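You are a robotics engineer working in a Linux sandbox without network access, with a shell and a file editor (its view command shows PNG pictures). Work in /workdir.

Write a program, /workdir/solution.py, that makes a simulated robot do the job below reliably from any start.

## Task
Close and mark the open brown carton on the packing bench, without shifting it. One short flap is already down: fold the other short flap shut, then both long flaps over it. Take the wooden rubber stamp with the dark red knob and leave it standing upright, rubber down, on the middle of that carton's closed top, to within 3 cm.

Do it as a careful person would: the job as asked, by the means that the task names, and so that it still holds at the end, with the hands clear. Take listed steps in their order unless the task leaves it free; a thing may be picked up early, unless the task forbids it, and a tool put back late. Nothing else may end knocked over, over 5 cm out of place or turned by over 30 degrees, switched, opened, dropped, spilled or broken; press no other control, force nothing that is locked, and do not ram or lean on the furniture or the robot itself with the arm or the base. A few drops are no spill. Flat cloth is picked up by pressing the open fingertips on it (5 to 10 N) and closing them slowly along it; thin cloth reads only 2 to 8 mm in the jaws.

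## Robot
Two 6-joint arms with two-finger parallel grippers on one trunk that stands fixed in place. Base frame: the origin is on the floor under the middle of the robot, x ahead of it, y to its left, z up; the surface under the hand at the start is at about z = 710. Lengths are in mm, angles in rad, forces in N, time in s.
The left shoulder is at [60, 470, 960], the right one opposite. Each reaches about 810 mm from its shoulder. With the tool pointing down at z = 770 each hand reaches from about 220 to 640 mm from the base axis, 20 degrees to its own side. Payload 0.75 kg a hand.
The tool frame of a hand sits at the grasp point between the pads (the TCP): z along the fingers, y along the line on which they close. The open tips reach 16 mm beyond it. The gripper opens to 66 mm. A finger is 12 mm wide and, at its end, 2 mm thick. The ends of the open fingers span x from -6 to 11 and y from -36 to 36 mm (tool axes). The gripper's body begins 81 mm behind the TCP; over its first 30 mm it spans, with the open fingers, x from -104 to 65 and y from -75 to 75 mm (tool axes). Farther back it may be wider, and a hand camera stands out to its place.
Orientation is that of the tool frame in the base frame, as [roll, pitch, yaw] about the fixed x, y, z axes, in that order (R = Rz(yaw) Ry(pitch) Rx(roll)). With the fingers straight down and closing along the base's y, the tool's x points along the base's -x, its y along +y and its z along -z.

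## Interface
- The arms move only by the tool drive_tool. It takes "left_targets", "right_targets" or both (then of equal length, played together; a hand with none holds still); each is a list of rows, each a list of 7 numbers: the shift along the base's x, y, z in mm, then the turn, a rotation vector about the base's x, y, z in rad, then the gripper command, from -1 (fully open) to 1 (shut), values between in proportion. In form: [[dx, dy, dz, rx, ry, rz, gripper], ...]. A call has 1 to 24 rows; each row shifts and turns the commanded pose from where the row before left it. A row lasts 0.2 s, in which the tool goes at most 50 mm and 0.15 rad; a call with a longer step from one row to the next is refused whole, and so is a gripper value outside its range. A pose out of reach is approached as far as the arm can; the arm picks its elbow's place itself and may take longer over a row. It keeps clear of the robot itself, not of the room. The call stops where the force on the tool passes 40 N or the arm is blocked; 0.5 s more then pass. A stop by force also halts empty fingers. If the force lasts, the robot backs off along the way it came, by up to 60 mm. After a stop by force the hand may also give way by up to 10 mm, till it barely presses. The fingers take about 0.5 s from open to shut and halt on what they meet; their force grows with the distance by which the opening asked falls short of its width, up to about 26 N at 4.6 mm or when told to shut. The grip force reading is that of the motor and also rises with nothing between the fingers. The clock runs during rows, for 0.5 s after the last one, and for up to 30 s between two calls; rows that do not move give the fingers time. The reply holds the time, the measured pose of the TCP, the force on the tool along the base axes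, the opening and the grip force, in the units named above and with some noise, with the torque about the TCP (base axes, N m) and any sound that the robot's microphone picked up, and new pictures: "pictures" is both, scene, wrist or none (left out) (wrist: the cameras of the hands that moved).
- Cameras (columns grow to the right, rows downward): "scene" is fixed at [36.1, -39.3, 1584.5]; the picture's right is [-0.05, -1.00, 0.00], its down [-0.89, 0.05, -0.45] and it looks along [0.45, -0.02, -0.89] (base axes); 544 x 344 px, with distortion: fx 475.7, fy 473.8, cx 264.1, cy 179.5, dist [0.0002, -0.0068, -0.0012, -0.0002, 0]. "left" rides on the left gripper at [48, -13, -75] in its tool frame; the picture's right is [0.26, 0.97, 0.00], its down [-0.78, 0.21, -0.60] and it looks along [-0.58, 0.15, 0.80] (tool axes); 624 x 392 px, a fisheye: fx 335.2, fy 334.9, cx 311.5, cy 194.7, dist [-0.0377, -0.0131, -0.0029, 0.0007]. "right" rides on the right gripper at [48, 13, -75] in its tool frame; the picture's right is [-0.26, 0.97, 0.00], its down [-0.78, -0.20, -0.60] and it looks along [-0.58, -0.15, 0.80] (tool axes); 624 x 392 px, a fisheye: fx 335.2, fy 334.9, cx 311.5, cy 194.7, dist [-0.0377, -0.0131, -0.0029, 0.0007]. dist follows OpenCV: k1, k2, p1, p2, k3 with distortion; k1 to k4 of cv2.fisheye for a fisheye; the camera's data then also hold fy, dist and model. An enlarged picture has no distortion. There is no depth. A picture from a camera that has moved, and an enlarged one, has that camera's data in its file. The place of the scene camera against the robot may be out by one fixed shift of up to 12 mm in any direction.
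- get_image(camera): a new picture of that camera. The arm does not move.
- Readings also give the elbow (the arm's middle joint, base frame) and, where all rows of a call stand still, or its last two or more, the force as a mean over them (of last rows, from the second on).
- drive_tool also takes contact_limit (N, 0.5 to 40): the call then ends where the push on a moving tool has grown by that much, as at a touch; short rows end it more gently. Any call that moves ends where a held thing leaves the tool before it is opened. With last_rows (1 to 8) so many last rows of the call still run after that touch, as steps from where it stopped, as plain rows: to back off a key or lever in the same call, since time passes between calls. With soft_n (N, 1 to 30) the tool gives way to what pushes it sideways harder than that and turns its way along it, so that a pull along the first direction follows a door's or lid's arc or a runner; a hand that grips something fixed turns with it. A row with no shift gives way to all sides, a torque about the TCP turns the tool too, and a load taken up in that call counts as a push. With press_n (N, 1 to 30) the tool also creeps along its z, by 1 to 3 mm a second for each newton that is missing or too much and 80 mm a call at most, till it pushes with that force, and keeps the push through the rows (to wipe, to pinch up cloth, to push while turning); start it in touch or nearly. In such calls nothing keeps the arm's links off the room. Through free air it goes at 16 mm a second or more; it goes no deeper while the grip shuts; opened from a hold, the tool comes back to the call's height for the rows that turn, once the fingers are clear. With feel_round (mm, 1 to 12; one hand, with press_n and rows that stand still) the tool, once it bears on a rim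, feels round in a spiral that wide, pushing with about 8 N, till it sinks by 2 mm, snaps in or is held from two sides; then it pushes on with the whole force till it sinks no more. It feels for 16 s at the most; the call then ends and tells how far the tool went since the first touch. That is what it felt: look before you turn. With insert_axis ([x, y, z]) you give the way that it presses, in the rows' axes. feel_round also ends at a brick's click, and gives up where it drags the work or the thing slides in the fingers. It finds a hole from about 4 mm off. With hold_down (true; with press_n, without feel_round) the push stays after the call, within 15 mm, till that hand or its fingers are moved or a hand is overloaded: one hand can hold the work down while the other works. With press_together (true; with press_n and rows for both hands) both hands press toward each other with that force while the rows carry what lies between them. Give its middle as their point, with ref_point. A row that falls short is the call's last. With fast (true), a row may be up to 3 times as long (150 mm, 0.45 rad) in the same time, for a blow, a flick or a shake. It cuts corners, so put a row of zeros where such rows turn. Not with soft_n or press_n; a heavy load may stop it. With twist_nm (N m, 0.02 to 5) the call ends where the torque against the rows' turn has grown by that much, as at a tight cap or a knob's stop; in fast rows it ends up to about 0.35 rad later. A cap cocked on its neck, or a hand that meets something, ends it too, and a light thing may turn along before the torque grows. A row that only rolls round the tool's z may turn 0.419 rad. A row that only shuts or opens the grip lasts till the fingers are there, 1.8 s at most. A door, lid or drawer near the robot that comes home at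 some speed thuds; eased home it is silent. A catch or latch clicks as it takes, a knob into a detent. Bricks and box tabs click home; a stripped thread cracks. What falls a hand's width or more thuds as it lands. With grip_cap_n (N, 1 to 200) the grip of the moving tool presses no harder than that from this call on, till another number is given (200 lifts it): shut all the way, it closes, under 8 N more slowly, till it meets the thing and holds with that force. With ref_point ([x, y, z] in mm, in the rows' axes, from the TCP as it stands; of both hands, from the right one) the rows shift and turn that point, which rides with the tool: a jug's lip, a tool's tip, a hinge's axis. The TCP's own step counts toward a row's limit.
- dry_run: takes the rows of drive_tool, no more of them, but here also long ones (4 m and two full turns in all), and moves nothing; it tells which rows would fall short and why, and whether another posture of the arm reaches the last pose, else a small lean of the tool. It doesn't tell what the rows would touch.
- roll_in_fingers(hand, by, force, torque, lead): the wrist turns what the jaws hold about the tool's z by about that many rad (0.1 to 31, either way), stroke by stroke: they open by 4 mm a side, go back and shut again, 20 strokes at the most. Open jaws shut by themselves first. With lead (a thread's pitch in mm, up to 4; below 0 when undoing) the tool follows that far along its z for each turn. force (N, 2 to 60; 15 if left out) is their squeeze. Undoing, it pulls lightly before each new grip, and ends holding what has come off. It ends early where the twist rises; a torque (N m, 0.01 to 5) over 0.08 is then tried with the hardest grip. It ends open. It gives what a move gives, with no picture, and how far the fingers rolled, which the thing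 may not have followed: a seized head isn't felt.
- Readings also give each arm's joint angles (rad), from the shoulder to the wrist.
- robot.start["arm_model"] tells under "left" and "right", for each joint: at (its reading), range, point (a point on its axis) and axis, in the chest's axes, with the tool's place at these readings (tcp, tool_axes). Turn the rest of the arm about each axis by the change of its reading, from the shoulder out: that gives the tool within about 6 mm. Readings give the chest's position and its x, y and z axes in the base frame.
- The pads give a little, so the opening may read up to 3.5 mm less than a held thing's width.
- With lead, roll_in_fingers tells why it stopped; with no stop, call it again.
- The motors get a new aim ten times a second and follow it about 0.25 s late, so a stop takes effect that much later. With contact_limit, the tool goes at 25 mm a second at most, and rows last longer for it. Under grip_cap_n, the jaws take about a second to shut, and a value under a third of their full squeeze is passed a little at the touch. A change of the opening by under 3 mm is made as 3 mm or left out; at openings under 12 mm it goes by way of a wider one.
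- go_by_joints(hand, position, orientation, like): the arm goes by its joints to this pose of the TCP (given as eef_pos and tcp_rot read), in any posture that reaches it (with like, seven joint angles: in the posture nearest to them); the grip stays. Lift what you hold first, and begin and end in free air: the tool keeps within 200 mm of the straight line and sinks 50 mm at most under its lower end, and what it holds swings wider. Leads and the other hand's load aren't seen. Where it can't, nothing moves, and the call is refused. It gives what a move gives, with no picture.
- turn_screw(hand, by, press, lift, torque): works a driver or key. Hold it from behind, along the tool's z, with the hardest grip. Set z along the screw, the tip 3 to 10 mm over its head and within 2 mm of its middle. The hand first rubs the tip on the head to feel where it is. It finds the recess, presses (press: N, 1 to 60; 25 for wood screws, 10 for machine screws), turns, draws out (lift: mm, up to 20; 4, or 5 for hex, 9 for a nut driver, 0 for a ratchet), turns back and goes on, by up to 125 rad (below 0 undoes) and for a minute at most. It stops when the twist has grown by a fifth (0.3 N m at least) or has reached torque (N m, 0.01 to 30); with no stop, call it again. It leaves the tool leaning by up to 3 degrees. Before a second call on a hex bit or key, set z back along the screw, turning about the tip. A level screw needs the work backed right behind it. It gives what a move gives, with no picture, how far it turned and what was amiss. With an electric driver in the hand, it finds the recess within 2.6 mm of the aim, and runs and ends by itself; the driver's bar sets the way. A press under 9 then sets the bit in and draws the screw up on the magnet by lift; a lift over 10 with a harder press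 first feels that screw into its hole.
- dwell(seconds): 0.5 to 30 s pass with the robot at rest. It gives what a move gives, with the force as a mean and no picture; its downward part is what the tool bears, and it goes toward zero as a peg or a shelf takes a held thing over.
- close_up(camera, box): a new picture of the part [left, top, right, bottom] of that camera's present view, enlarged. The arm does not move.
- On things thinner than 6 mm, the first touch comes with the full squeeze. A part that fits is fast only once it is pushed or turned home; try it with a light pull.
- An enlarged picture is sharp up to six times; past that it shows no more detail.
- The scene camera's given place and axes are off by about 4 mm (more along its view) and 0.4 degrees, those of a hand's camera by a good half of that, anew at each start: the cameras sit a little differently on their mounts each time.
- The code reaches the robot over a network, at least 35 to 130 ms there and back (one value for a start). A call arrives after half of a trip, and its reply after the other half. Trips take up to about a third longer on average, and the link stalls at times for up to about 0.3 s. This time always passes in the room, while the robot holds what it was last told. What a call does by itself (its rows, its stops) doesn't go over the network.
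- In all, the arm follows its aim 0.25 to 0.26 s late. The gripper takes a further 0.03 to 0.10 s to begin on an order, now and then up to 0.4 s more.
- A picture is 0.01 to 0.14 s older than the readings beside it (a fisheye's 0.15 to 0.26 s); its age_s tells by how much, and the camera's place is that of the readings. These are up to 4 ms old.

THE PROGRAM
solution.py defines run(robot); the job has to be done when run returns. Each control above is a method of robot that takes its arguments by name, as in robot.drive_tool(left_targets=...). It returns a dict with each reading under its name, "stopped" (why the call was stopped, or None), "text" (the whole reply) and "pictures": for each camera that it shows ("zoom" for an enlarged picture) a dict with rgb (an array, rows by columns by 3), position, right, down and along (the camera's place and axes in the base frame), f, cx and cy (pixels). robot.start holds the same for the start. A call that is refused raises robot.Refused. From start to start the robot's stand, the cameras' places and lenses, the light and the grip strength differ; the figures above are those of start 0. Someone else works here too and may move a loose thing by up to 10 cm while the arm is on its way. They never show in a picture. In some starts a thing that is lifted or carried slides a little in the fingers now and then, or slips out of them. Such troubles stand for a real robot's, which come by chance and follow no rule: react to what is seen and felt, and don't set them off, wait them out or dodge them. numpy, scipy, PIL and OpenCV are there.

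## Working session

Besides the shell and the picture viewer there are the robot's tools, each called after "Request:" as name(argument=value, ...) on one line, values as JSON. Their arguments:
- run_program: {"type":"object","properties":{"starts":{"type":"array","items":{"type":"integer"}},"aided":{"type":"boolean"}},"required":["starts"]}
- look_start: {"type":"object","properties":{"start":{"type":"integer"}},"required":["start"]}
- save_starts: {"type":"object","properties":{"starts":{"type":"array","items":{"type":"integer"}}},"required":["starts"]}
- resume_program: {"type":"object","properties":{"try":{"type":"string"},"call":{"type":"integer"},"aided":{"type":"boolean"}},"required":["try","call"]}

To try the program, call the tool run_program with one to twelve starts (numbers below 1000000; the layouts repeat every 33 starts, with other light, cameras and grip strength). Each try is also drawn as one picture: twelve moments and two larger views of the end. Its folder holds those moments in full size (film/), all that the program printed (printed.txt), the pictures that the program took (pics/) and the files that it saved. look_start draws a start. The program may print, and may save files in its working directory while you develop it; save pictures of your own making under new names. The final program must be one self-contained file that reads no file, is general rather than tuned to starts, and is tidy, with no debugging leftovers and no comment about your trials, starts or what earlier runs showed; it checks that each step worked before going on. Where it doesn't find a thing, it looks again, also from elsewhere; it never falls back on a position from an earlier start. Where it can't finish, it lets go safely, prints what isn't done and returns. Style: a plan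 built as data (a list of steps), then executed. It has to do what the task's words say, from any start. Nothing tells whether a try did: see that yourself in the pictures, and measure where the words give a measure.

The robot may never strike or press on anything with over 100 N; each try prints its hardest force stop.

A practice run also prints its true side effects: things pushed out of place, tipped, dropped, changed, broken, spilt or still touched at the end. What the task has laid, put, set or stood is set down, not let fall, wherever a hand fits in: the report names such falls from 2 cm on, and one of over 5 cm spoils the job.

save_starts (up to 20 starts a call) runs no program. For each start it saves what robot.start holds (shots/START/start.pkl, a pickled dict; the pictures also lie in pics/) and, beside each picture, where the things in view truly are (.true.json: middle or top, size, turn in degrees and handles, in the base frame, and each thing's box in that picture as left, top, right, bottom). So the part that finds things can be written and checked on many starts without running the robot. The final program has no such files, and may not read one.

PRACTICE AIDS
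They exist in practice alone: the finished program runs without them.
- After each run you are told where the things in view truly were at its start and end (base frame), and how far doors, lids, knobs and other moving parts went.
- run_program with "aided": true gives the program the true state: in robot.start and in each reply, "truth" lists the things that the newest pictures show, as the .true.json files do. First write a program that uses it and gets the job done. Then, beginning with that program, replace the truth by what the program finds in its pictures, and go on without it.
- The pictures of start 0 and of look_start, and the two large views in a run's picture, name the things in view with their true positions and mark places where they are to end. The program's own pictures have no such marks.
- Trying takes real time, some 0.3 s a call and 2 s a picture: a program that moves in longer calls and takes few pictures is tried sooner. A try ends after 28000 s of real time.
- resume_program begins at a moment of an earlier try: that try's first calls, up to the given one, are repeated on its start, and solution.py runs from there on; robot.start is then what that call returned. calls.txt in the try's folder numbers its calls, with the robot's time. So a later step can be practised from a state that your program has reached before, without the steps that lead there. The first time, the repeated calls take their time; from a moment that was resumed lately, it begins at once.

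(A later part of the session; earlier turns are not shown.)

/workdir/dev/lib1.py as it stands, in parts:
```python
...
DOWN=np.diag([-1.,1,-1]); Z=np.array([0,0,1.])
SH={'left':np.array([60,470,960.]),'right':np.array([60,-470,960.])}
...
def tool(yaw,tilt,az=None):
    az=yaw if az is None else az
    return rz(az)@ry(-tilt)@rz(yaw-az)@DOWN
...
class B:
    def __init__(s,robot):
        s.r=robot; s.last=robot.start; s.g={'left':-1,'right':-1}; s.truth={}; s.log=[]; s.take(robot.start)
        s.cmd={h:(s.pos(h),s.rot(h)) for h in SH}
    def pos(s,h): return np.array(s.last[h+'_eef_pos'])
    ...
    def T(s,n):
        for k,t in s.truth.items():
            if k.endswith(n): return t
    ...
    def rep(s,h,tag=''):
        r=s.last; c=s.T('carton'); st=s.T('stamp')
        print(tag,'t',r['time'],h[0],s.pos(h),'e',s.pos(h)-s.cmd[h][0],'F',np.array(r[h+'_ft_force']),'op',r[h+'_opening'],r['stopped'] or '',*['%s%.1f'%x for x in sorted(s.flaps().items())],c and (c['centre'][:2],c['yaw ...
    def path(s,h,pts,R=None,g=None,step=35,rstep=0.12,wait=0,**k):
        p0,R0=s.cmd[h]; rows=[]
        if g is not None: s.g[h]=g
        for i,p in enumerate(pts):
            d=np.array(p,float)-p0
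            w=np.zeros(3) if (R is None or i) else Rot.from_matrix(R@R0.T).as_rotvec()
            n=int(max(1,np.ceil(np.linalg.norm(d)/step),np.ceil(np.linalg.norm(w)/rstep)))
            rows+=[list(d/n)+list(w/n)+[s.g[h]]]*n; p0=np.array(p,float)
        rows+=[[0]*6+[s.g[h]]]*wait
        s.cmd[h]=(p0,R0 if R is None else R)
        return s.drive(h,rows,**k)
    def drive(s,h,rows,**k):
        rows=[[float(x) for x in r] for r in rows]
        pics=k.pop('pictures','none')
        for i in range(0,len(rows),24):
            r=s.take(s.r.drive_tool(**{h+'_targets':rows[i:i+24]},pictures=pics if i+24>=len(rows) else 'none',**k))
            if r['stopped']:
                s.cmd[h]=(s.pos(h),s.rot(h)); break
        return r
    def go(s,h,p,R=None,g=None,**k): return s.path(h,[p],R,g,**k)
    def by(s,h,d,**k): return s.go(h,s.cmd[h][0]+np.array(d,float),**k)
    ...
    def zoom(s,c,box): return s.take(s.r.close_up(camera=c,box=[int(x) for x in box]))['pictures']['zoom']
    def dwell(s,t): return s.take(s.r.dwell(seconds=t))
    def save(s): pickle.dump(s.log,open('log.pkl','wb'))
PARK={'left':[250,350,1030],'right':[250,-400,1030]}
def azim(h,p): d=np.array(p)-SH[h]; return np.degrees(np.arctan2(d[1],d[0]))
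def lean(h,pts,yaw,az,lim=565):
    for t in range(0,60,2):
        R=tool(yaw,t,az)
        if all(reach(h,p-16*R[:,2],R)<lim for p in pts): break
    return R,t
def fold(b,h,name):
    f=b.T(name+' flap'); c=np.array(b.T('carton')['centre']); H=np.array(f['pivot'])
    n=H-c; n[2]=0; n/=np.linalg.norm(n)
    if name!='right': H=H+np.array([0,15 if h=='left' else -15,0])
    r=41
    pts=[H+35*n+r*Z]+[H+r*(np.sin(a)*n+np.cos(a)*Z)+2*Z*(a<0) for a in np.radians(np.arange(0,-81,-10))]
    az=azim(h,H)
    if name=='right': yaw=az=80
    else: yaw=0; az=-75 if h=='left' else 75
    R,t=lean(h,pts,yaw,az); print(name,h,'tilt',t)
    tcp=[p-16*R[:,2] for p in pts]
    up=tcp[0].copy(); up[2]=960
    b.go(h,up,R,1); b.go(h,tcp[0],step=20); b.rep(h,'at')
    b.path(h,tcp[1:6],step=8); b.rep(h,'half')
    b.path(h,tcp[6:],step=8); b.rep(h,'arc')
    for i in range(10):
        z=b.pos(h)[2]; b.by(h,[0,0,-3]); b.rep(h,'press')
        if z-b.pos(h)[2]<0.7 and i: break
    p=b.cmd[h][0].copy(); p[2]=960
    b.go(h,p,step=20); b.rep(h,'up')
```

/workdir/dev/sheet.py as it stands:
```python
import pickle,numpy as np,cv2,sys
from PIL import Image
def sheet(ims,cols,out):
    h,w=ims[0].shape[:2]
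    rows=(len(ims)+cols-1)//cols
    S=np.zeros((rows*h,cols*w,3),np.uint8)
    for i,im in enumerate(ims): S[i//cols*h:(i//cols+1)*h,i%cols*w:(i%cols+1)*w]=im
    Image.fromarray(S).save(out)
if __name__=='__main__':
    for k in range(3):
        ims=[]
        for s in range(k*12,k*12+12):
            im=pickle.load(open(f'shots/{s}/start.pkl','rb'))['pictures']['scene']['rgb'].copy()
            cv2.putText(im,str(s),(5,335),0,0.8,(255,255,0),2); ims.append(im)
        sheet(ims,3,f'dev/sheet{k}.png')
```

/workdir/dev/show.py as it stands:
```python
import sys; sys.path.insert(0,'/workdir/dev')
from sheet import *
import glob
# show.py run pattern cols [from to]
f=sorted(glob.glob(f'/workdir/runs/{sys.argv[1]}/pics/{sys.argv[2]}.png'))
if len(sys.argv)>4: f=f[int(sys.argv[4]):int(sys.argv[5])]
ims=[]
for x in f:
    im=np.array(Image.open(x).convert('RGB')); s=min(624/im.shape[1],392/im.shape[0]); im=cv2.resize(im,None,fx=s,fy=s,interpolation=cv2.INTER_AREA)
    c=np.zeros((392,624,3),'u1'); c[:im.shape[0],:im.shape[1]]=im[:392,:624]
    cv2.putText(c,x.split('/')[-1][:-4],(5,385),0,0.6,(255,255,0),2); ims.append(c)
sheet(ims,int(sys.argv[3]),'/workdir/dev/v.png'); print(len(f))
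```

View /workdir/dev/v.png

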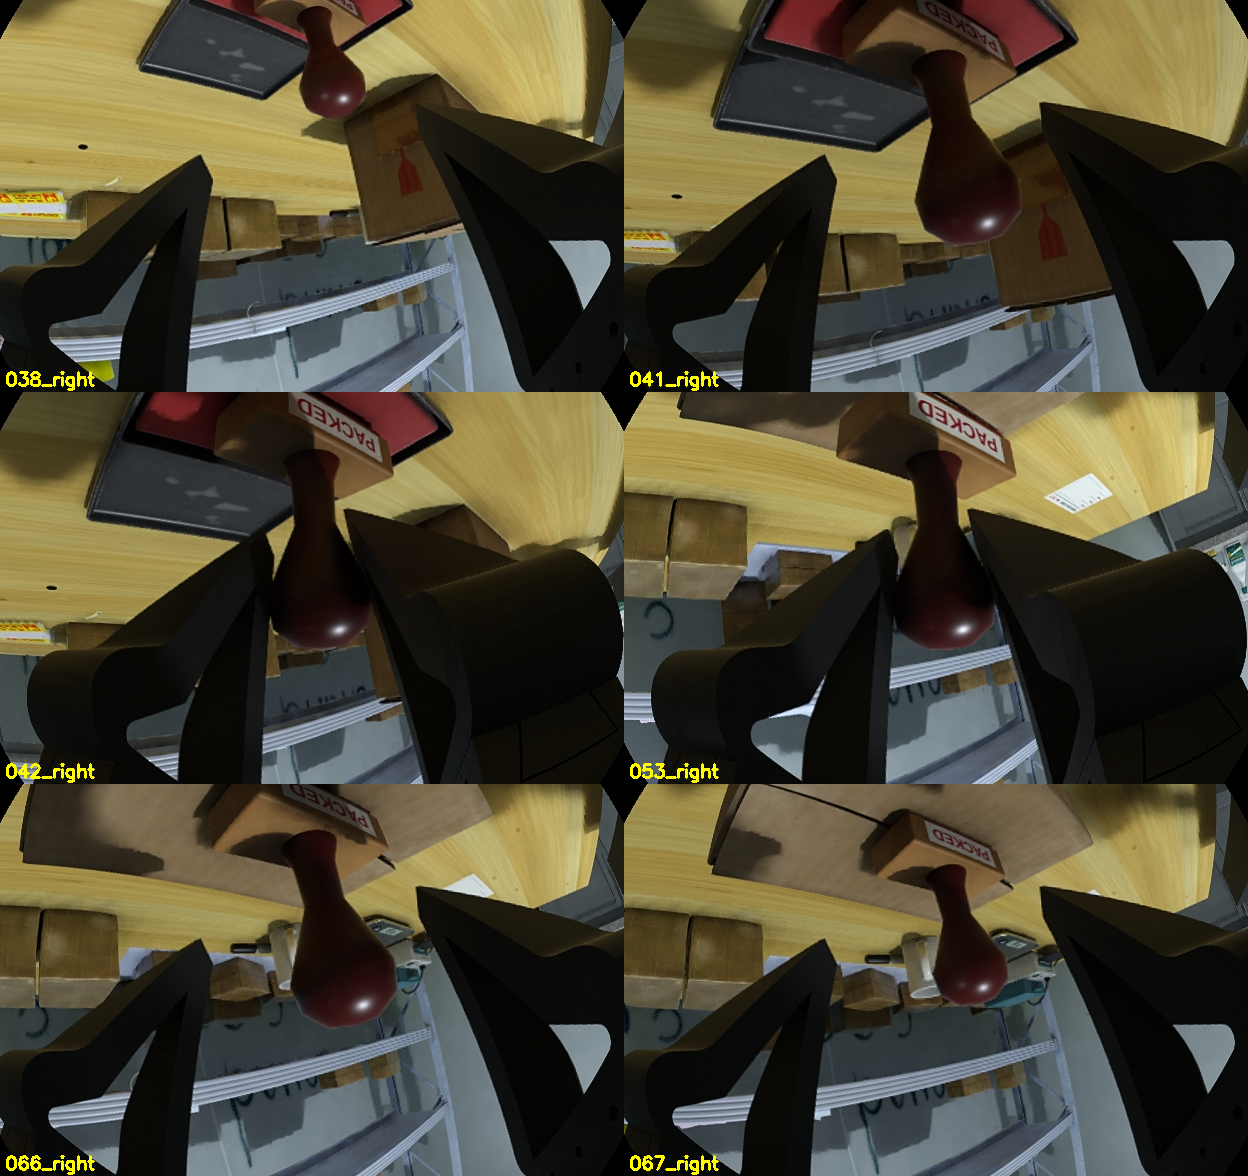

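```bash
cd /workdir; python3 - <<'E'
s=open('dev/lib1.py').read()
s=s.replace("s.log=[];","s.log=[]; s.txt=[]; s.moves=[];")
s=s.replace("        print(tag,'t'","        s.pr(tag,'t'")
s=s.replace("    def save(s): pickle.dump(s.log,open('log.pkl','wb'))","""    def pr(s,*a): s.txt.append(' '.join(str(x) for x in a))
    def save(s):
        pickle.dump(s.log,open('log.pkl','wb')); pickle.dump((s.r.start['arm_model'],s.moves),open('moves.pkl','wb')); open('rep.txt','w').write('\\n'.join(s.txt)+'\\n')""")
s=s.replace("        return s.drive(h,rows,**k)","        r=s.drive(h,rows,**k); s.moves.append((h,s.cmd[h],len(rows),step,{k:v for k,v in r.items() if k not in('pictures','truth','text')})); return r")
s=s[:s.index('def fold(')]
s+='''
def proj(p,P):
    d=np.array(P,float)-p['position']; x,y,z=d@p['right'],d@p['down'],d@p['along']
    if p.get('model')=='fisheye':
        r=np.hypot(x,y); t=np.arctan2(r,z); k=p['dist']; t=t*(1+k[0]*t**2+k[1]*t**4+k[2]*t**6+k[3]*t**8)
        return np.array([p['cx']+p['f']*t*x/r,p['cy']+p['f']*t*y/r])
    return np.array([p['cx']+p['f']*x/z,p['cy']+p['f']*y/z])
def zoomon(b,c,pic,P,rad):
    u=proj(pic,P); r=pic['f']*rad/np.linalg.norm(np.array(P)-pic['position']); H,W=pic['rgb'].shape[:2]
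    return b.zoom(c,[max(0,u[0]-r),max(0,u[1]-r),min(W,u[0]+r),min(H,u[1]+r)])
def view(b,h,P,dist,yaw,tilt):
    p=b.r.start['pictures'][h]; R0=Rot.from_euler('xyz',b.r.start[h+'_tcp_rot']).as_matrix()
    off=R0.T@(p['position']-b.r.start[h+'_eef_pos']); ray=R0.T@(p['along']-0.2*p['down']); ray/=np.linalg.norm(ray)
    R=tool(yaw,tilt); b.go(h,P-R@(off+ray*dist),R,-1,wait=2); return b.pic(h)
def viewc(b,h,tag):
    b.tag=tag; c=np.array(b.T('carton')['centre'])+40*Z
    pic=view(b,h,c,320,azim(h,c),20); zoomon(b,h,pic,c,150); b.rep(h,tag)
def scenec(b,tag):
    b.tag=tag; pic=b.pic('scene'); zoomon(b,'scene',pic,np.array(b.T('carton')['centre'])+40*Z,150); return pic
def press(b,h,n=14):
    f0=None
    for i in range(n):
        z=b.pos(h)[2]; b.by(h,[0,0,-3]); b.rep(h,'press')
        if z-b.pos(h)[2]<0.8 and b.last[h+'_ft_force'][2]>10.5: break
def fold(b,h,name):
    f=b.T(name+' flap'); c=np.array(b.T('carton')['centre']); H=np.array(f['pivot'])
    n=H-c; n[2]=0; n/=np.linalg.norm(n)
    if name!='right': H=H+np.array([0,15 if h=='left' else -15,0])
    r=41
    pts=[H+35*n+r*Z,H+22*n+r*Z,H+10*n+r*Z]+[H+r*(np.sin(a)*n+np.cos(a)*Z)+2*Z*(a<0) for a in np.radians(np.arange(0,-76,-12.5))]
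    az=azim(h,H)
    if name=='right': yaw=az=80
    else: yaw=0; az=-75 if h=='left' else 75
    R,t=lean(h,pts,yaw,az,555); b.pr(name,h,'tilt',t)
    tcp=[p-16*R[:,2] for p in pts]
    up=tcp[0].copy(); up[2]=960
    b.go(h,up,R,1); b.go(h,tcp[0],step=20); b.rep(h,'at')
    for p in tcp[1:]:
        e=b.pos(h)-b.cmd[h][0]
        b.go(h,p-np.clip(e,-25,25),step=7); b.rep(h,'arc %s'%(b.pos(h)-p))
    press(b,h)
    p=b.cmd[h][0].copy(); p[2]=970
    b.go(h,p,step=20); b.rep(h,'up')
'''
open('dev/lib2.py','w').write(s)
E
cat dev/lib2.py - > solution.py <<'E'
def run(robot):
    b=B(robot)
    for h in SH: b.go(h,PARK[h],DOWN)
    pic=scenec(b,'open'); zoomon(b,'scene',pic,b.T('stamp')['centre'],80)
    viewc(b,'right','open')
    fold(b,'right','right'); viewc(b,'right','short'); b.go('right',PARK['right'],DOWN)
    scenec(b,'short'); viewc(b,'left','short')
    fold(b,'left','front'); viewc(b,'left','front'); fold(b,'left','back'); viewc(b,'left','shut'); b.go('left',PARK['left'],DOWN); scenec(b,'shut')
    h='right'; c=np.array(b.T('carton')['centre']); goal=np.array([c[0],c[1],844+60.5])
    yaw=azim(h,goal); R,t=lean(h,[goal+16*Z*0,goal+25*Z],yaw,yaw,565); b.pr('carry tilt',t)
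    for attempt in range(3):
        st=np.array(b.T('stamp')['centre']); k=st+23*Z; b.tag='stamp'
        pic=view(b,h,st,190,yaw,t); zoomon(b,h,pic,st,60); b.rep(h,'above')
        b.go(h,k-R[:,2]*45,pictures='wrist',wait=2); b.rep(h,'near')
        if np.linalg.norm(st-b.T('stamp')['centre'])<3: break
        print('moved',st,b.T('stamp'),b.T('pad'))
    b.go(h,k,step=15); b.by(h,k-b.pos(h),pictures='wrist',wait=2); b.rep(h,'at')
    b.tag='held'; b.by(h,[0,0,0],g=1,wait=3,pictures='wrist'); b.rep(h,'shut')
    for i in range(4): b.by(h,[0,0,(goal[2]+25-k[2])/4],step=15); b.rep(h,'lift')
    p=b.cmd[h][0]
    for i in range(4): b.by(h,(goal+25*Z-p)/4,step=20); b.rep(h,'carry')
    b.pic('right')
    b.by(h,[0,0,-15]); b.rep(h,'down')
    press(b,h); b.tag='placed'
    b.by(h,[0,0,0],g=-1,wait=3); b.rep(h,'open')
    b.by(h,-R[:,2]*60+20*Z,step=15); b.rep(h,'back')
    viewc(b,h,'end'); b.go(h,PARK[h],DOWN); scenec(b,'end'); b.rep(h,'end')
    b.save()
E
```

```text
(no output)
```

Request:
run_program(starts=[3,4,5,6,7,8,9,10,11,17,20,30], aided=true)

```text
start 3: the program ran to its end; ended at 112 s after 114 calls; force stops 0; side effects: none; picture: runs/007_start3/film.png
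truly, at the start (base frame, mm): packing carton right flap middle [420.0, -84.0, 866.0], turned to 5.0 degrees (shut -90.0, open 60.0); packing carton back flap middle [479.0, 0.0, 870.0], turned to 4.0 degrees (shut -90.0, open 60.0); packing carton front flap middle [360.0, 0.0, 870.0], turned to 6.0 degrees (shut -90.0, open 60.0); rubber stamp middle [364.0, -248.0, 761.0], turned -90.0 degrees; packing carton middle [420.0, 0.0, 773.0], turned -90.0 degrees; packing carton left flap middle [420.0, 53.0, 837.0], turned to -90.0 degrees (shut -90.0, open 60.0); ink pad middle [400.0, -248.0, 718.0], turned -90.0 degrees; jar candle middle [420.0, 0.0, 761.0], turned -90.0 degrees
truly, at the end (base frame, mm): packing carton right flap middle [421.0, -54.0, 837.0], turned to -90.0 degrees (shut -90.0, open 60.0); packing carton back flap middle [450.0, 0.0, 842.0], turned to -90.0 degrees (shut -90.0, open 60.0); packing carton front flap middle [392.0, 0.0, 842.0], turned to -90.0 degrees (shut -90.0, open 60.0); rubber stamp middle [423.0, -4.0, 881.0], turned -89.0 degrees; packing carton middle [421.0, 0.0, 773.0], turned -90.0 degrees; ink pad middle [400.0, -248.0, 718.0], turned -90.0 degrees; packing carton left flap middle [421.0, 53.0, 837.0], turned to -90.0 degrees (shut -90.0, open 60.0)
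truly, parts that move: packing carton right flap turns from -90 (shut) to 60 (open) degrees: 5 at the start, -90 to 5 on the way, -90 at the end; packing carton back flap turns from -90 (shut) to 60 (open) degrees: 4 at the start, -90 to 4.1 on the way, -90 at the end; packing carton front flap turns from -90 (shut) to 60 (open) degrees: 6 at the start, -90 to 6 on the way, -90 at the end; packing carton left flap turns from -90 (shut) to 60 (open) degrees: -90 at the start, -90 to -90 on the way, -90 at the end

start 4: the program ran to its end; ended at 125 s after 114 calls; force stops 0; side effects: none; picture: runs/007_start4/film.png
truly, at the start (base frame, mm): packing carton right flap middle [420.0, 16.0, 866.0], turned to 5.0 degrees (shut -90.0, open 60.0); packing carton back flap middle [479.0, 100.0, 870.0], turned to 4.0 degrees (shut -90.0, open 60.0); packing carton front flap middle [360.0, 100.0, 870.0], turned to 6.0 degrees (shut -90.0, open 60.0); rubber stamp middle [364.0, -148.0, 761.0], turned -90.0 degrees; packing carton middle [420.0, 100.0, 773.0], turned -90.0 degrees; packing carton left flap middle [420.0, 153.0, 837.0], turned to -90.0 degrees (shut -90.0, open 60.0); ink pad middle [400.0, -148.0, 718.0], turned -90.0 degrees; jar candle middle [420.0, 100.0, 761.0], turned -90.0 degrees; mug middle [725.0, 425.0, 757.0], turned -130.0 degrees
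truly, at the end (base frame, mm): packing carton right flap middle [421.0, 47.0, 837.0], turned to -90.0 degrees (shut -90.0, open 60.0); packing carton back flap middle [450.0, 101.0, 842.0], turned to -90.0 degrees (shut -90.0, open 60.0); packing carton front flap middle [392.0, 101.0, 842.0], turned to -90.0 degrees (shut -90.0, open 60.0); rubber stamp middle [423.0, 83.0, 881.0], turned -91.0 degrees; packing carton middle [421.0, 101.0, 773.0], turned -90.0 degrees; packing carton left flap middle [421.0, 154.0, 837.0], turned to -90.0 degrees (shut -90.0, open 60.0); ink pad middle [400.0, -148.0, 718.0], turned -90.0 degrees
truly, parts that move: packing carton right flap turns from -90 (shut) to 60 (open) degrees: 5 at the start, -90 to 5 on the way, -90 at the end; packing carton back flap turns from -90 (shut) to 60 (open) degrees: 4 at the start, -90 to 4.1 on the way, -90 at the end; packing carton front flap turns from -90 (shut) to 60 (open) degrees: 6 at the start, -90 to 6 on the way, -90 at the end; packing carton left flap turns from -90 (shut) to 60 (open) degrees: -90 at the start, -90 to -90 on the way, -90 at the end

start 5: the program ran to its end; ended at 115 s after 116 calls; force stops 0; side effects: none; picture: runs/007_start5/film.png
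truly, at the start (base frame, mm): packing carton right flap middle [420.0, -35.0, 866.0], turned to 5.0 degrees (shut -90.0, open 60.0); packing carton back flap middle [479.0, 50.0, 870.0], turned to 4.0 degrees (shut -90.0, open 60.0); packing carton front flap middle [360.0, 50.0, 870.0], turned to 6.0 degrees (shut -90.0, open 60.0); rubber stamp middle [364.0, -198.0, 761.0], turned -90.0 degrees; packing carton middle [420.0, 50.0, 773.0], turned -90.0 degrees; packing carton left flap middle [420.0, 103.0, 837.0], turned to -90.0 degrees (shut -90.0, open 60.0); jar candle middle [420.0, 50.0, 761.0], turned -90.0 degrees; ink pad middle [400.0, -198.0, 718.0], turned -90.0 degrees
truly, at the end (base frame, mm): packing carton right flap middle [420.0, -4.0, 837.0], turned to -90.0 degrees (shut -90.0, open 60.0); packing carton back flap middle [449.0, 50.0, 842.0], turned to -90.0 degrees (shut -90.0, open 60.0); packing carton front flap middle [391.0, 50.0, 842.0], turned to -90.0 degrees (shut -90.0, open 60.0); rubber stamp middle [417.0, 50.0, 881.0], turned -88.0 degrees; packing carton middle [420.0, 50.0, 773.0], turned -90.0 degrees; packing carton left flap middle [420.0, 103.0, 837.0], turned to -90.0 degrees (shut -90.0, open 60.0); ink pad middle [400.0, -198.0, 718.0], turned -90.0 degrees
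truly, parts that move: packing carton right flap turns from -90 (shut) to 60 (open) degrees: 5 at the start, -90 to 5 on the way, -90 at the end; packing carton back flap turns from -90 (shut) to 60 (open) degrees: 4 at the start, -90 to 4.1 on the way, -90 at the end; packing carton front flap turns from -90 (shut) to 60 (open) degrees: 6 at the start, -90 to 6 on the way, -90 at the end; packing carton left flap turns from -90 (shut) to 60 (open) degrees: -90 at the start, -90 to -90 on the way, -90 at the end

start 6: the program ran to its end; ended at 117 s after 119 calls; force stops 0; side effects: none; picture: runs/007_start6/film.png
truly, at the start (base frame, mm): packing carton right flap middle [420.0, -85.0, 866.0], turned to 5.0 degrees (shut -90.0, open 60.0); packing carton back flap middle [479.0, 0.0, 870.0], turned to 4.0 degrees (shut -90.0, open 60.0); packing carton front flap middle [360.0, 0.0, 870.0], turned to 6.0 degrees (shut -90.0, open 60.0); rubber stamp middle [364.0, -248.0, 761.0], turned -90.0 degrees; packing carton middle [420.0, 0.0, 773.0], turned -90.0 degrees; packing carton left flap middle [420.0, 53.0, 837.0], turned to -90.0 degrees (shut -90.0, open 60.0); jar candle middle [420.0, 0.0, 761.0], turned -90.0 degrees; ink pad middle [400.0, -248.0, 718.0], turned -90.0 degrees
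truly, at the end (base frame, mm): packing carton right flap middle [421.0, -54.0, 837.0], turned to -90.0 degrees (shut -90.0, open 60.0); packing carton back flap middle [450.0, 0.0, 842.0], turned to -90.0 degrees (shut -90.0, open 60.0); packing carton front flap middle [392.0, 0.0, 842.0], turned to -90.0 degrees (shut -90.0, open 60.0); rubber stamp middle [423.0, -4.0, 881.0], turned -90.0 degrees; packing carton middle [421.0, 0.0, 773.0], turned -90.0 degrees; ink pad middle [400.0, -248.0, 718.0], turned -90.0 degrees; packing carton left flap middle [421.0, 53.0, 837.0], turned to -90.0 degrees (shut -90.0, open 60.0); dispatch card middle [480.0, 550.0, 710.0], turned -87.0 degrees
truly, parts that move: packing carton right flap turns from -90 (shut) to 60 (open) degrees: 5 at the start, -90 to 5 on the way, -90 at the end; packing carton back flap turns from -90 (shut) to 60 (open) degrees: 4 at the start, -90 to 4.1 on the way, -90 at the end; packing carton front flap turns from -90 (shut) to 60 (open) degrees: 6 at the start, -90 to 6 on the way, -90 at the end; packing carton left flap turns from -90 (shut) to 60 (open) degrees: -90 at the start, -90 to -90 on the way, -90 at the end

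start 7: the program ran to its end; ended at 133 s after 129 calls; force stops 0; side effects: none; picture: runs/007_start7/film.png
truly, at the start (base frame, mm): packing carton right flap middle [420.0, 16.0, 866.0], turned to 5.0 degrees (shut -90.0, open 60.0); packing carton back flap middle [479.0, 100.0, 870.0], turned to 4.0 degrees (shut -90.0, open 60.0); packing carton front flap middle [360.0, 100.0, 870.0], turned to 6.0 degrees (shut -90.0, open 60.0); rubber stamp middle [364.0, -148.0, 761.0], turned -90.0 degrees; packing carton middle [420.0, 100.0, 773.0], turned -90.0 degrees; packing carton left flap middle [420.0, 153.0, 837.0], turned to -90.0 degrees (shut -90.0, open 60.0); ink pad middle [400.0, -148.0, 718.0], turned -90.0 degrees; jar candle middle [420.0, 100.0, 761.0], turned -90.0 degrees
truly, at the end (base frame, mm): packing carton right flap middle [420.0, 46.0, 837.0], turned to -90.0 degrees (shut -90.0, open 60.0); packing carton back flap middle [449.0, 100.0, 842.0], turned to -90.0 degrees (shut -90.0, open 60.0); packing carton front flap middle [391.0, 100.0, 842.0], turned to -90.0 degrees (shut -90.0, open 60.0); rubber stamp middle [420.0, 112.0, 881.0], turned -87.0 degrees; packing carton middle [420.0, 100.0, 773.0], turned -90.0 degrees; packing carton left flap middle [420.0, 153.0, 837.0], turned to -90.0 degrees (shut -90.0, open 60.0); ink pad middle [400.0, -148.0, 718.0], turned -90.0 degrees
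truly, parts that move: packing carton right flap turns from -90 (shut) to 60 (open) degrees: 5 at the start, -90 to 5 on the way, -90 at the end; packing carton back flap turns from -90 (shut) to 60 (open) degrees: 4 at the start, -90 to 4.1 on the way, -90 at the end; packing carton front flap turns from -90 (shut) to 60 (open) degrees: 6 at the start, -90 to 6.1 on the way, -90 at the end; packing carton left flap turns from -90 (shut) to 60 (open) degrees: -90 at the start, -90 to -90 on the way, -90 at the end

start 8: the program ran to its end; ended at 123 s after 120 calls; force stops 0; side effects: none; picture: runs/007_start8/film.png
truly, at the start (base frame, mm): packing carton right flap middle [420.0, -35.0, 866.0], turned to 5.0 degrees (shut -90.0, open 60.0); packing carton back flap middle [479.0, 50.0, 870.0], turned to 4.0 degrees (shut -90.0, open 60.0); packing carton front flap middle [360.0, 50.0, 870.0], turned to 6.0 degrees (shut -90.0, open 60.0); rubber stamp middle [364.0, -198.0, 761.0], turned -90.0 degrees; packing carton middle [420.0, 50.0, 773.0], turned -90.0 degrees; packing carton left flap middle [420.0, 103.0, 837.0], turned to -90.0 degrees (shut -90.0, open 60.0); ink pad middle [400.0, -198.0, 718.0], turned -90.0 degrees; jar candle middle [420.0, 50.0, 761.0], turned -90.0 degrees; paper strip middle [715.0, -217.0, 711.0], its own corners [[695.0, -212.0, 710.0], [732.0, -227.0, 710.0], [735.0, -222.0, 710.0], [698.0, -207.0, 710.0]], 100% lying open
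truly, at the end (base frame, mm): packing carton right flap middle [421.0, -3.0, 837.0], turned to -90.0 degrees (shut -90.0, open 60.0); packing carton back flap middle [450.0, 50.0, 842.0], turned to -90.0 degrees (shut -90.0, open 60.0); packing carton front flap middle [392.0, 50.0, 842.0], turned to -90.0 degrees (shut -90.0, open 60.0); rubber stamp middle [422.0, 49.0, 881.0], turned -90.0 degrees; packing carton middle [421.0, 50.0, 773.0], turned -90.0 degrees; packing carton left flap middle [420.0, 104.0, 837.0], turned to -90.0 degrees (shut -90.0, open 60.0); ink pad middle [400.0, -198.0, 718.0], turned -90.0 degrees
truly, parts that move: packing carton right flap turns from -90 (shut) to 60 (open) degrees: 5 at the start, -90 to 5 on the way, -90 at the end; packing carton back flap turns from -90 (shut) to 60 (open) degrees: 4 at the start, -90 to 4.1 on the way, -90 at the end; packing carton front flap turns from -90 (shut) to 60 (open) degrees: 6 at the start, -90 to 6 on the way, -90 at the end; packing carton left flap turns from -90 (shut) to 60 (open) degrees: -90 at the start, -90 to -90 on the way, -90 at the end

start 9: the program ran to its end; ended at 119 s after 121 calls; force stops 0; side effects: none; picture: runs/007_start9/film.png
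truly, at the start (base frame, mm): packing carton right flap middle [420.0, -84.0, 866.0], turned to 5.0 degrees (shut -90.0, open 60.0); packing carton back flap middle [479.0, 0.0, 870.0], turned to 4.0 degrees (shut -90.0, open 60.0); packing carton front flap middle [360.0, 0.0, 870.0], turned to 6.0 degrees (shut -90.0, open 60.0); rubber stamp middle [364.0, -248.0, 761.0], turned -90.0 degrees; packing carton middle [420.0, 0.0, 773.0], turned -90.0 degrees; packing carton left flap middle [420.0, 53.0, 837.0], turned to -90.0 degrees (shut -90.0, open 60.0); ink pad middle [400.0, -248.0, 718.0], turned -90.0 degrees; jar candle middle [420.0, 0.0, 761.0], turned -90.0 degrees
truly, at the end (base frame, mm): packing carton right flap middle [420.0, -53.0, 837.0], turned to -90.0 degrees (shut -90.0, open 60.0); packing carton back flap middle [449.0, 0.0, 842.0], turned to -90.0 degrees (shut -90.0, open 60.0); packing carton front flap middle [391.0, 0.0, 842.0], turned to -90.0 degrees (shut -90.0, open 60.0); rubber stamp middle [417.0, 2.0, 881.0], turned -91.0 degrees; packing carton middle [420.0, 0.0, 773.0], turned -90.0 degrees; ink pad middle [400.0, -248.0, 718.0], turned -90.0 degrees; packing carton left flap middle [420.0, 54.0, 837.0], turned to -90.0 degrees (shut -90.0, open 60.0)
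truly, parts that move: packing carton right flap turns from -90 (shut) to 60 (open) degrees: 5 at the start, -90 to 5 on the way, -90 at the end; packing carton back flap turns from -90 (shut) to 60 (open) degrees: 4 at the start, -90 to 4.1 on the way, -90 at the end; packing carton front flap turns from -90 (shut) to 60 (open) degrees: 6 at the start, -90 to 6 on the way, -90 at the end; packing carton left flap turns from -90 (shut) to 60 (open) degrees: -90 at the start, -90 to -90 on the way, -90 at the end

start 10: the program ran to its end; ended at 121 s after 117 calls; force stops 0; side effects: none; picture: runs/007_start10/film.png
truly, at the start (base frame, mm): packing carton right flap middle [420.0, 16.0, 866.0], turned to 5.0 degrees (shut -90.0, open 60.0); packing carton back flap middle [479.0, 100.0, 870.0], turned to 4.0 degrees (shut -90.0, open 60.0); packing carton front flap middle [360.0, 100.0, 870.0], turned to 6.0 degrees (shut -90.0, open 60.0); rubber stamp middle [364.0, -148.0, 761.0], turned -90.0 degrees; packing carton middle [420.0, 100.0, 773.0], turned -90.0 degrees; packing carton left flap middle [420.0, 153.0, 837.0], turned to -90.0 degrees (shut -90.0, open 60.0); ink pad middle [400.0, -148.0, 718.0], turned -90.0 degrees; jar candle middle [420.0, 100.0, 761.0], turned -90.0 degrees
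truly, at the end (base frame, mm): packing carton right flap middle [420.0, 47.0, 837.0], turned to -90.0 degrees (shut -90.0, open 60.0); packing carton back flap middle [450.0, 100.0, 842.0], turned to -90.0 degrees (shut -90.0, open 60.0); packing carton front flap middle [392.0, 100.0, 842.0], turned to -90.0 degrees (shut -90.0, open 60.0); rubber stamp middle [426.0, 93.0, 881.0], turned -88.0 degrees; packing carton middle [421.0, 100.0, 773.0], turned -90.0 degrees; packing carton left flap middle [421.0, 154.0, 837.0], turned to -90.0 degrees (shut -90.0, open 60.0); ink pad middle [400.0, -148.0, 718.0], turned -90.0 degrees
truly, parts that move: packing carton right flap turns from -90 (shut) to 60 (open) degrees: 5 at the start, -90 to 5 on the way, -90 at the end; packing carton back flap turns from -90 (shut) to 60 (open) degrees: 4 at the start, -90 to 4.1 on the way, -90 at the end; packing carton front flap turns from -90 (shut) to 60 (open) degrees: 6 at the start, -90 to 6 on the way, -90 at the end; packing carton left flap turns from -90 (shut) to 60 (open) degrees: -90 at the start, -90 to -90 on the way, -90 at the end

start 11: the program ran to its end; ended at 121 s after 120 calls; force stops 0; side effects: none; picture: runs/007_start11/film.png
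truly, at the start (base frame, mm): packing carton right flap middle [420.0, -35.0, 866.0], turned to 5.0 degrees (shut -90.0, open 60.0); packing carton back flap middle [479.0, 50.0, 870.0], turned to 4.0 degrees (shut -90.0, open 60.0); packing carton front flap middle [360.0, 50.0, 870.0], turned to 6.0 degrees (shut -90.0, open 60.0); rubber stamp middle [364.0, -198.0, 761.0], turned -90.0 degrees; packing carton middle [420.0, 50.0, 773.0], turned -90.0 degrees; packing carton left flap middle [420.0, 103.0, 837.0], turned to -90.0 degrees (shut -90.0, open 60.0); ink pad middle [400.0, -198.0, 718.0], turned -90.0 degrees; jar candle middle [420.0, 50.0, 761.0], turned -90.0 degrees
truly, at the end (base frame, mm): packing carton right flap middle [421.0, -2.0, 837.0], turned to -90.0 degrees (shut -90.0, open 60.0); packing carton back flap middle [450.0, 51.0, 842.0], turned to -90.0 degrees (shut -90.0, open 60.0); packing carton front flap middle [392.0, 51.0, 842.0], turned to -90.0 degrees (shut -90.0, open 60.0); rubber stamp middle [424.0, 47.0, 881.0], turned -90.0 degrees; packing carton middle [421.0, 51.0, 773.0], turned -90.0 degrees; packing carton left flap middle [421.0, 105.0, 837.0], turned to -90.0 degrees (shut -90.0, open 60.0); ink pad middle [400.0, -198.0, 718.0], turned -90.0 degrees
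truly, parts that move: packing carton right flap turns from -90 (shut) to 60 (open) degrees: 5 at the start, -90 to 5 on the way, -90 at the end; packing carton back flap turns from -90 (shut) to 60 (open) degrees: 4 at the start, -90 to 4.1 on the way, -90 at the end; packing carton front flap turns from -90 (shut) to 60 (open) degrees: 6 at the start, -90 to 6 on the way, -90 at the end; packing carton left flap turns from -90 (shut) to 60 (open) degrees: -90 at the start, -90 to -90 on the way, -90 at the end

start 17: the program ran to its end; ended at 124 s after 117 calls; force stops 0; side effects: none; picture: runs/007_start17/film.png
truly, at the start (base frame, mm): packing carton right flap middle [420.0, -35.0, 866.0], turned to 5.0 degrees (shut -90.0, open 60.0); packing carton back flap middle [479.0, 50.0, 870.0], turned to 4.0 degrees (shut -90.0, open 60.0); packing carton front flap middle [360.0, 50.0, 870.0], turned to 6.0 degrees (shut -90.0, open 60.0); rubber stamp middle [364.0, -198.0, 761.0], turned -90.0 degrees; packing carton middle [420.0, 50.0, 773.0], turned -90.0 degrees; packing carton left flap middle [420.0, 103.0, 837.0], turned to -90.0 degrees (shut -90.0, open 60.0); ink pad middle [400.0, -198.0, 718.0], turned -90.0 degrees; jar candle middle [420.0, 50.0, 761.0], turned -90.0 degrees
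truly, at the end (base frame, mm): packing carton right flap middle [421.0, -4.0, 837.0], turned to -90.0 degrees (shut -90.0, open 60.0); packing carton back flap middle [450.0, 50.0, 842.0], turned to -90.0 degrees (shut -90.0, open 60.0); packing carton front flap middle [392.0, 50.0, 842.0], turned to -90.0 degrees (shut -90.0, open 60.0); rubber stamp middle [420.0, 50.0, 881.0], turned -90.0 degrees; packing carton middle [421.0, 50.0, 773.0], turned -90.0 degrees; packing carton left flap middle [421.0, 103.0, 837.0], turned to -90.0 degrees (shut -90.0, open 60.0); ink pad middle [400.0, -198.0, 718.0], turned -90.0 degrees
truly, parts that move: packing carton right flap turns from -90 (shut) to 60 (open) degrees: 5 at the start, -90 to 5 on the way, -90 at the end; packing carton back flap turns from -90 (shut) to 60 (open) degrees: 4 at the start, -90 to 4.1 on the way, -90 at the end; packing carton front flap turns from -90 (shut) to 60 (open) degrees: 6 at the start, -90 to 6.1 on the way, -90 at the end; packing carton left flap turns from -90 (shut) to 60 (open) degrees: -90 at the start, -90 to -90 on the way, -90 at the end

start 20: the program ran to its end; ended at 120 s after 120 calls; force stops 0; side effects: none; picture: runs/007_start20/film.png
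truly, at the start (base frame, mm): packing carton right flap middle [420.0, -35.0, 866.0], turned to 5.0 degrees (shut -90.0, open 60.0); packing carton back flap middle [479.0, 50.0, 870.0], turned to 4.0 degrees (shut -90.0, open 60.0); packing carton front flap middle [360.0, 50.0, 870.0], turned to 6.0 degrees (shut -90.0, open 60.0); rubber stamp middle [364.0, -198.0, 761.0], turned -90.0 degrees; packing carton middle [420.0, 50.0, 773.0], turned -90.0 degrees; packing carton left flap middle [420.0, 103.0, 837.0], turned to -90.0 degrees (shut -90.0, open 60.0); jar candle middle [420.0, 50.0, 761.0], turned -90.0 degrees; ink pad middle [400.0, -198.0, 718.0], turned -90.0 degrees
truly, at the end (base frame, mm): packing carton right flap middle [420.0, -3.0, 837.0], turned to -90.0 degrees (shut -90.0, open 60.0); packing carton back flap middle [449.0, 50.0, 842.0], turned to -90.0 degrees (shut -90.0, open 60.0); packing carton front flap middle [391.0, 50.0, 842.0], turned to -90.0 degrees (shut -90.0, open 60.0); rubber stamp middle [419.0, 53.0, 881.0], turned -89.0 degrees; packing carton middle [420.0, 50.0, 773.0], turned -90.0 degrees; packing carton left flap middle [420.0, 104.0, 837.0], turned to -90.0 degrees (shut -90.0, open 60.0); ink pad middle [400.0, -198.0, 718.0], turned -90.0 degrees
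truly, parts that move: packing carton right flap turns from -90 (shut) to 60 (open) degrees: 5 at the start, -90 to 5 on the way, -90 at the end; packing carton back flap turns from -90 (shut) to 60 (open) degrees: 4 at the start, -90 to 4.1 on the way, -90 at the end; packing carton front flap turns from -90 (shut) to 60 (open) degrees: 6 at the start, -90 to 6 on the way, -90 at the end; packing carton left flap turns from -90 (shut) to 60 (open) degrees: -90 at the start, -90 to -90 on the way, -90 at the end

start 30: the program ran to its end; ended at 130 s after 123 calls; force stops 0; side effects: none; picture: runs/007_start30/film.png
truly, at the start (base frame, mm): packing carton right flap middle [420.0, -35.0, 866.0], turned to 5.0 degrees (shut -90.0, open 60.0); packing carton back flap middle [479.0, 50.0, 870.0], turned to 4.0 degrees (shut -90.0, open 60.0); packing carton front flap middle [360.0, 50.0, 870.0], turned to 6.0 degrees (shut -90.0, open 60.0); rubber stamp middle [364.0, -198.0, 761.0], turned -90.0 degrees; packing carton middle [420.0, 50.0, 773.0], turned -90.0 degrees; packing carton left flap middle [420.0, 103.0, 837.0], turned to -90.0 degrees (shut -90.0, open 60.0); ink pad middle [400.0, -198.0, 718.0], turned -90.0 degrees; jar candle middle [420.0, 50.0, 761.0], turned -90.0 degrees
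truly, at the end (base frame, mm): packing carton right flap middle [421.0, -2.0, 837.0], turned to -90.0 degrees (shut -90.0, open 60.0); packing carton back flap middle [450.0, 51.0, 842.0], turned to -90.0 degrees (shut -90.0, open 60.0); packing carton front flap middle [392.0, 51.0, 842.0], turned to -90.0 degrees (shut -90.0, open 60.0); rubber stamp middle [423.0, 48.0, 881.0], turned -86.0 degrees; packing carton middle [421.0, 51.0, 773.0], turned -90.0 degrees; packing carton left flap middle [421.0, 105.0, 837.0], turned to -90.0 degrees (shut -90.0, open 60.0); ink pad middle [400.0, -198.0, 718.0], turned -90.0 degrees
truly, parts that move: packing carton right flap turns from -90 (shut) to 60 (open) degrees: 5 at the start, -90 to 5 on the way, -90 at the end; packing carton back flap turns from -90 (shut) to 60 (open) degrees: 4 at the start, -90 to 4.1 on the way, -90 at the end; packing carton front flap turns from -90 (shut) to 60 (open) degrees: 6 at the start, -90 to 6.1 on the way, -90 at the end; packing carton left flap turns from -90 (shut) to 60 (open) degrees: -90 at the start, -90 to -90 on the way, -90 at the end
```

```bash
cd /workdir; cat > dev/inhand.py <<'E'
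import re,sys,glob,numpy as np
for d in sorted(glob.glob(f'runs/{sys.argv[1]}*')):
    out=[]
    for l in open(d+'/rep.txt'):
        if l.startswith('carry tilt'): out.append('tilt'+l.split()[-1]); continue
        if re.match(r'(shut|lift|carry|down) t .* r \[',l):
            p=np.array(re.search(r' r \[(.*?)\]',l).group(1).split(),float)
            m=re.findall(r'\(\[([-\d., ]+)\], ([-\d.]+), (\d+)\)',l)[-1]
            s=np.array(m[0].split(','),float)-p
            out.append('(%d,%d,%d|%s|%s)'%(*np.round(s),m[2],re.search(r'op ([\d.]+)',l).group(1)))
    print(d[9:],' '.join(out[:3]+out[5:]))
E
python3 dev/inhand.py 007; grep -A22 "back left" runs/007_start7/rep.txt | cut -c1-150; python3 dev/show.py 007_start8 '*' 3 3 21
```

```text
start10 tilt38 (2,-2,-22|1|24.2) (0,-3,-23|1|24.2) (-1,-6,-26|3|24.0) (0,-6,-26|2|24.0) (2,-8,-26|3|24.0) (2,-7,-26|3|24.0) (2,-7,-26|3|24.0) (3,-7,-26|3|24.0)
start11 tilt26 (-3,0,-22|2|24.1) (-2,-2,-23|1|24.1) (-2,-4,-23|1|24.1) (-1,-4,-23|2|24.1) (0,-4,-23|2|24.1) (0,-5,-22|2|24.1) (0,-4,-22|2|24.1) (1,-4,-22|2|24.1)
start17 tilt26 (-1,-1,-23|0|24.7) (-1,-2,-23|1|24.7) (-1,-1,-23|1|24.7) (-2,-1,-23|0|24.7) (-1,-1,-23|0|24.7) (-3,-1,-23|0|24.7) (-2,-1,-22|0|24.7) (-2,-2,-23|0|24.7)
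start20 tilt26 (0,-1,-22|1|23.8) (-1,0,-22|1|23.8) (-1,1,-21|1|23.8) (-1,1,-22|1|23.8) (-2,2,-22|1|23.8) (-2,2,-22|1|23.8) (-2,2,-22|1|23.8) (-2,2,-22|1|23.8)
start3 tilt16 (-2,-1,-22|0|24.0) (-3,-2,-22|1|24.0) (-1,-3,-22|2|24.0) (0,-3,-22|1|24.0) (0,-4,-22|1|24.0) (0,-4,-22|1|24.0) (0,-4,-22|1|24.0) (1,-3,-22|1|24.0)
start30 tilt26 (2,-2,-22|0|24.9) (1,-3,-23|1|24.9) (0,-3,-22|1|24.9) (1,-3,-22|0|24.9) (1,-3,-22|0|24.9) (1,-3,-22|1|24.9) (0,-4,-21|1|24.9) (0,-4,-22|0|24.9)
start4 tilt38 (-5,0,-22|3|22.6) (-8,-2,-24|2|22.6) (-8,-12,-28|5|22.6) (-6,-13,-29|5|22.6) (-5,-14,-29|5|22.6) (-4,-15,-30|6|22.6) (-2,-16,-30|6|22.6) (-2,-16,-30|6|22.6)
start5 tilt26 (-5,1,-21|1|23.2) (-5,0,-22|1|23.2) (-3,-1,-21|1|23.2) (-2,0,-21|2|23.2) (-2,0,-21|2|23.2) (-2,0,-22|2|23.2) (-3,0,-21|2|23.2) (-2,0,-21|3|23.2)
start6 tilt16 (0,-2,-22|1|24.4) (0,-2,-22|3|24.4) (0,-3,-23|3|24.4) (1,-3,-23|1|24.4) (2,-3,-22|1|24.4) (3,-4,-23|1|24.4) (3,-4,-23|1|24.4) (2,-4,-23|1|24.4)
start7 tilt38 (-4,3,-21|0|23.8) (-1,3,-20|1|23.8) (3,9,-14|2|23.8) (2,11,-13|4|23.8) (0,12,-13|4|23.8) (0,13,-12|4|23.8) (-1,13,-12|4|23.8) (-2,13,-11|4|23.8)
start8 tilt26 (-1,-2,-23|0|24.6) (-1,-1,-23|1|24.5) (-1,-1,-23|1|24.5) (-1,-2,-23|1|24.5) (0,-2,-24|1|24.5) (0,-1,-23|1|24.5) (-1,-2,-23|1|24.5) (0,-1,-23|1|24.5)
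start9 tilt16 (-6,2,-23|0|23.9) (-5,1,-23|2|24.3) (-3,-2,-23|1|23.9) (-2,0,-23|1|23.9) (-3,0,-23|1|23.9) (-3,1,-22|2|23.9) (-3,1,-23|2|23.9) (-3,1,-23|2|23.9)
back left tilt 14
at t 65.2 l [507.8 120.8 901.5] e [-3.2  2.1  3. ] F [ 3.1 -2.8  5.6] op 0.0  b4.1 f-90.0 l-90.0 r-90.0 ([420.0, 100.0], -90.0) ([364.0, -148.0, 761.0
arc [  0.6   2.  -12.6] t 66.2 l [498.6 120.7 885.9] e [-2.6  4.  -9.6] F [11.9 -8.3  2.1] op 0.0  b4.1 f-90.0 l-90.0 r-90.0 ([420.0, 100.0], -90.0) (
arc [  0.6  -0.2 -10.4] t 67.4 l [486.6 118.5 888.1] e [ -2.    3.8 -20.1] F [ 18.  -12.4  -3.2] op 0.0  b-6.7 f-90.0 l-90.0 r-90.0 ([420.0, 100.0], -
arc [ 0.4 -0.5  1.8] t 68.6 l [476.4 118.2 900.3] e [ -1.6   3.2 -18.3] F [ 16.8 -12.6  -3.1] op 0.0  b-14.3 f-90.0 l-90.0 r-90.0 ([420.0, 100.0], -90
arc [-1.   1.   0.6] t 69.6 l [466.1 119.7 900.2] e [ -2.6   4.2 -17.7] F [ 17.1 -12.7  -1.3] op 0.0  b-26.0 f-90.0 l-90.0 r-90.0 ([420.0, 100.0], -90
arc [-0.6 -0.3  1.2] t 70.6 l [458.1 118.4 897.9] e [ -3.2   3.9 -16.4] F [ 17.3 -12.9  -0.8] op 0.0  b-35.1 f-90.0 l-90.0 r-90.0 ([420.0, 100.0], -90
arc [ 0.4  1.  -0.6] t 71.6 l [451.4 119.7 891.5] e [ -2.8   4.8 -17. ] F [ 16.2 -12.5  -2.1] op 0.0  b-45.5 f-90.0 l-90.0 r-90.0 ([420.0, 100.0], -90
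arc [ 0.3 -0.1  1. ] t 72.6 l [444.9 118.6 886.9] e [ -2.5   4.7 -16. ] F [ 16.8 -12.2  -1.9] op 0.0  b-54.0 f-90.0 l-90.0 r-90.0 ([420.0, 100.0], -90
arc [0.5 1.  0.2] t 73.7 l [440.1 119.7 878.7] e [ -2.    5.7 -15.7] F [ 15.1 -12.1  -1.8] op 0.0  b-64.5 f-90.0 l-90.0 r-90.0 ([420.0, 100.0], -90.0)
arc [-0.6 -0.8  2.6] t 74.7 l [435.8 117.9 872.7] e [ -2.6   4.8 -13.2] F [ 13.7 -10.8  -2. ] op 0.0  b-72.2 f-90.0 l-90.0 r-90.0 ([420.0, 100.0], -90
press t 75.5 l [435.8 117.4 872. ] e [ -2.6   4.3 -10.9] F [12.5 -9.9 -0.4] op 0.0  b-72.8 f-90.0 l-90.0 r-90.0 ([420.0, 100.0], -90.0) ([364.0, -148.
press t 76.3 l [435.7 117.3 871.1] e [-2.7  4.2 -8.8] F [11.3 -8.9  0.8] op 0.0  b-73.7 f-90.0 l-90.0 r-90.0 ([420.0, 100.0], -90.0) ([364.0, -148.0, 
press t 77.1 l [435.4 117.4 870. ] e [-3.   4.3 -6.9] F [ 9.1 -7.2  0.9] op 0.0  b-75.1 f-90.0 l-90.0 r-90.0 ([420.0, 100.0], -90.0) ([364.0, -148.0, 
press t 77.9 l [435.9 116.8 869.7] e [-2.5  3.7 -4.2] F [ 8.8 -6.6  2.1] op 0.0  b-75.2 f-90.0 l-90.0 r-90.0 ([420.0, 100.0], -90.0) ([364.0, -148.0, 
press t 78.8 l [436.  116.4 868.6] e [-2.4  3.3 -2.3] F [ 6.6 -4.8  2.2] op 0.0  b-76.4 f-90.0 l-90.0 r-90.0 ([420.0, 100.0], -90.0) ([364.0, -148.0, 
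press t 79.6 l [436.7 116.1 868.5] e [-1.7  3.   0.6] F [ 3.8 -3.1  4. ] op 0.0  b-76.7 f-90.0 l-90.0 r-90.0 ([420.0, 100.0], -90.0) ([364.0, -148.0, 
press t 80.4 l [436.6 115.9 867. ] e [-1.8  2.8  2.1] F [ 4.9 -2.4  4.2] op 0.0  b-78.1 f-90.0 l-90.0 r-90.0 ([420.0, 100.0], -90.0) ([364.0, -148.0, 
press t 81.2 l [437.  115.9 866.1] e [-1.4  2.8  4.2] F [ 2.7 -0.8  4.9] op 0.0  b-79.1 f-90.0 l-90.0 r-90.0 ([420.0, 100.0], -90.0) ([364.0, -148.0, 
press t 82.0 l [436.9 115.8 863.7] e [-1.5  2.7  4.8] F [ 2.4 -2.4  6.5] op 0.0  b-81.5 f-90.0 l-90.0 r-90.0 ([420.0, 100.0], -90.0) ([364.0, -148.0, 
press t 82.8 l [437.1 115.8 860.6] e [-1.3  2.7  4.7] F [ 1.7 -1.4  5.1] op 0.0  b-85.4 f-90.0 l-90.0 r-90.0 ([420.0, 100.0], -90.0) ([364.0, -148.0, 
press t 83.7 l [436.5 116.3 857.4] e [-1.9  3.2  4.5] F [ 2.5 -2.5  6.1] op 0.0  b-89.2 f-90.0 l-90.0 r-90.0 ([420.0, 100.0], -90.0) ([364.0, -148.0, 
press t 84.5 l [436.3 116.3 856.3] e [-2.1  3.2  6.4] F [ 1.9 -0.6  7.1] op 0.0  b-90.0 f-90.0 l-90.0 r-90.0 ([420.0, 100.0], -90.0) ([364.0, -148.0, 
18
```

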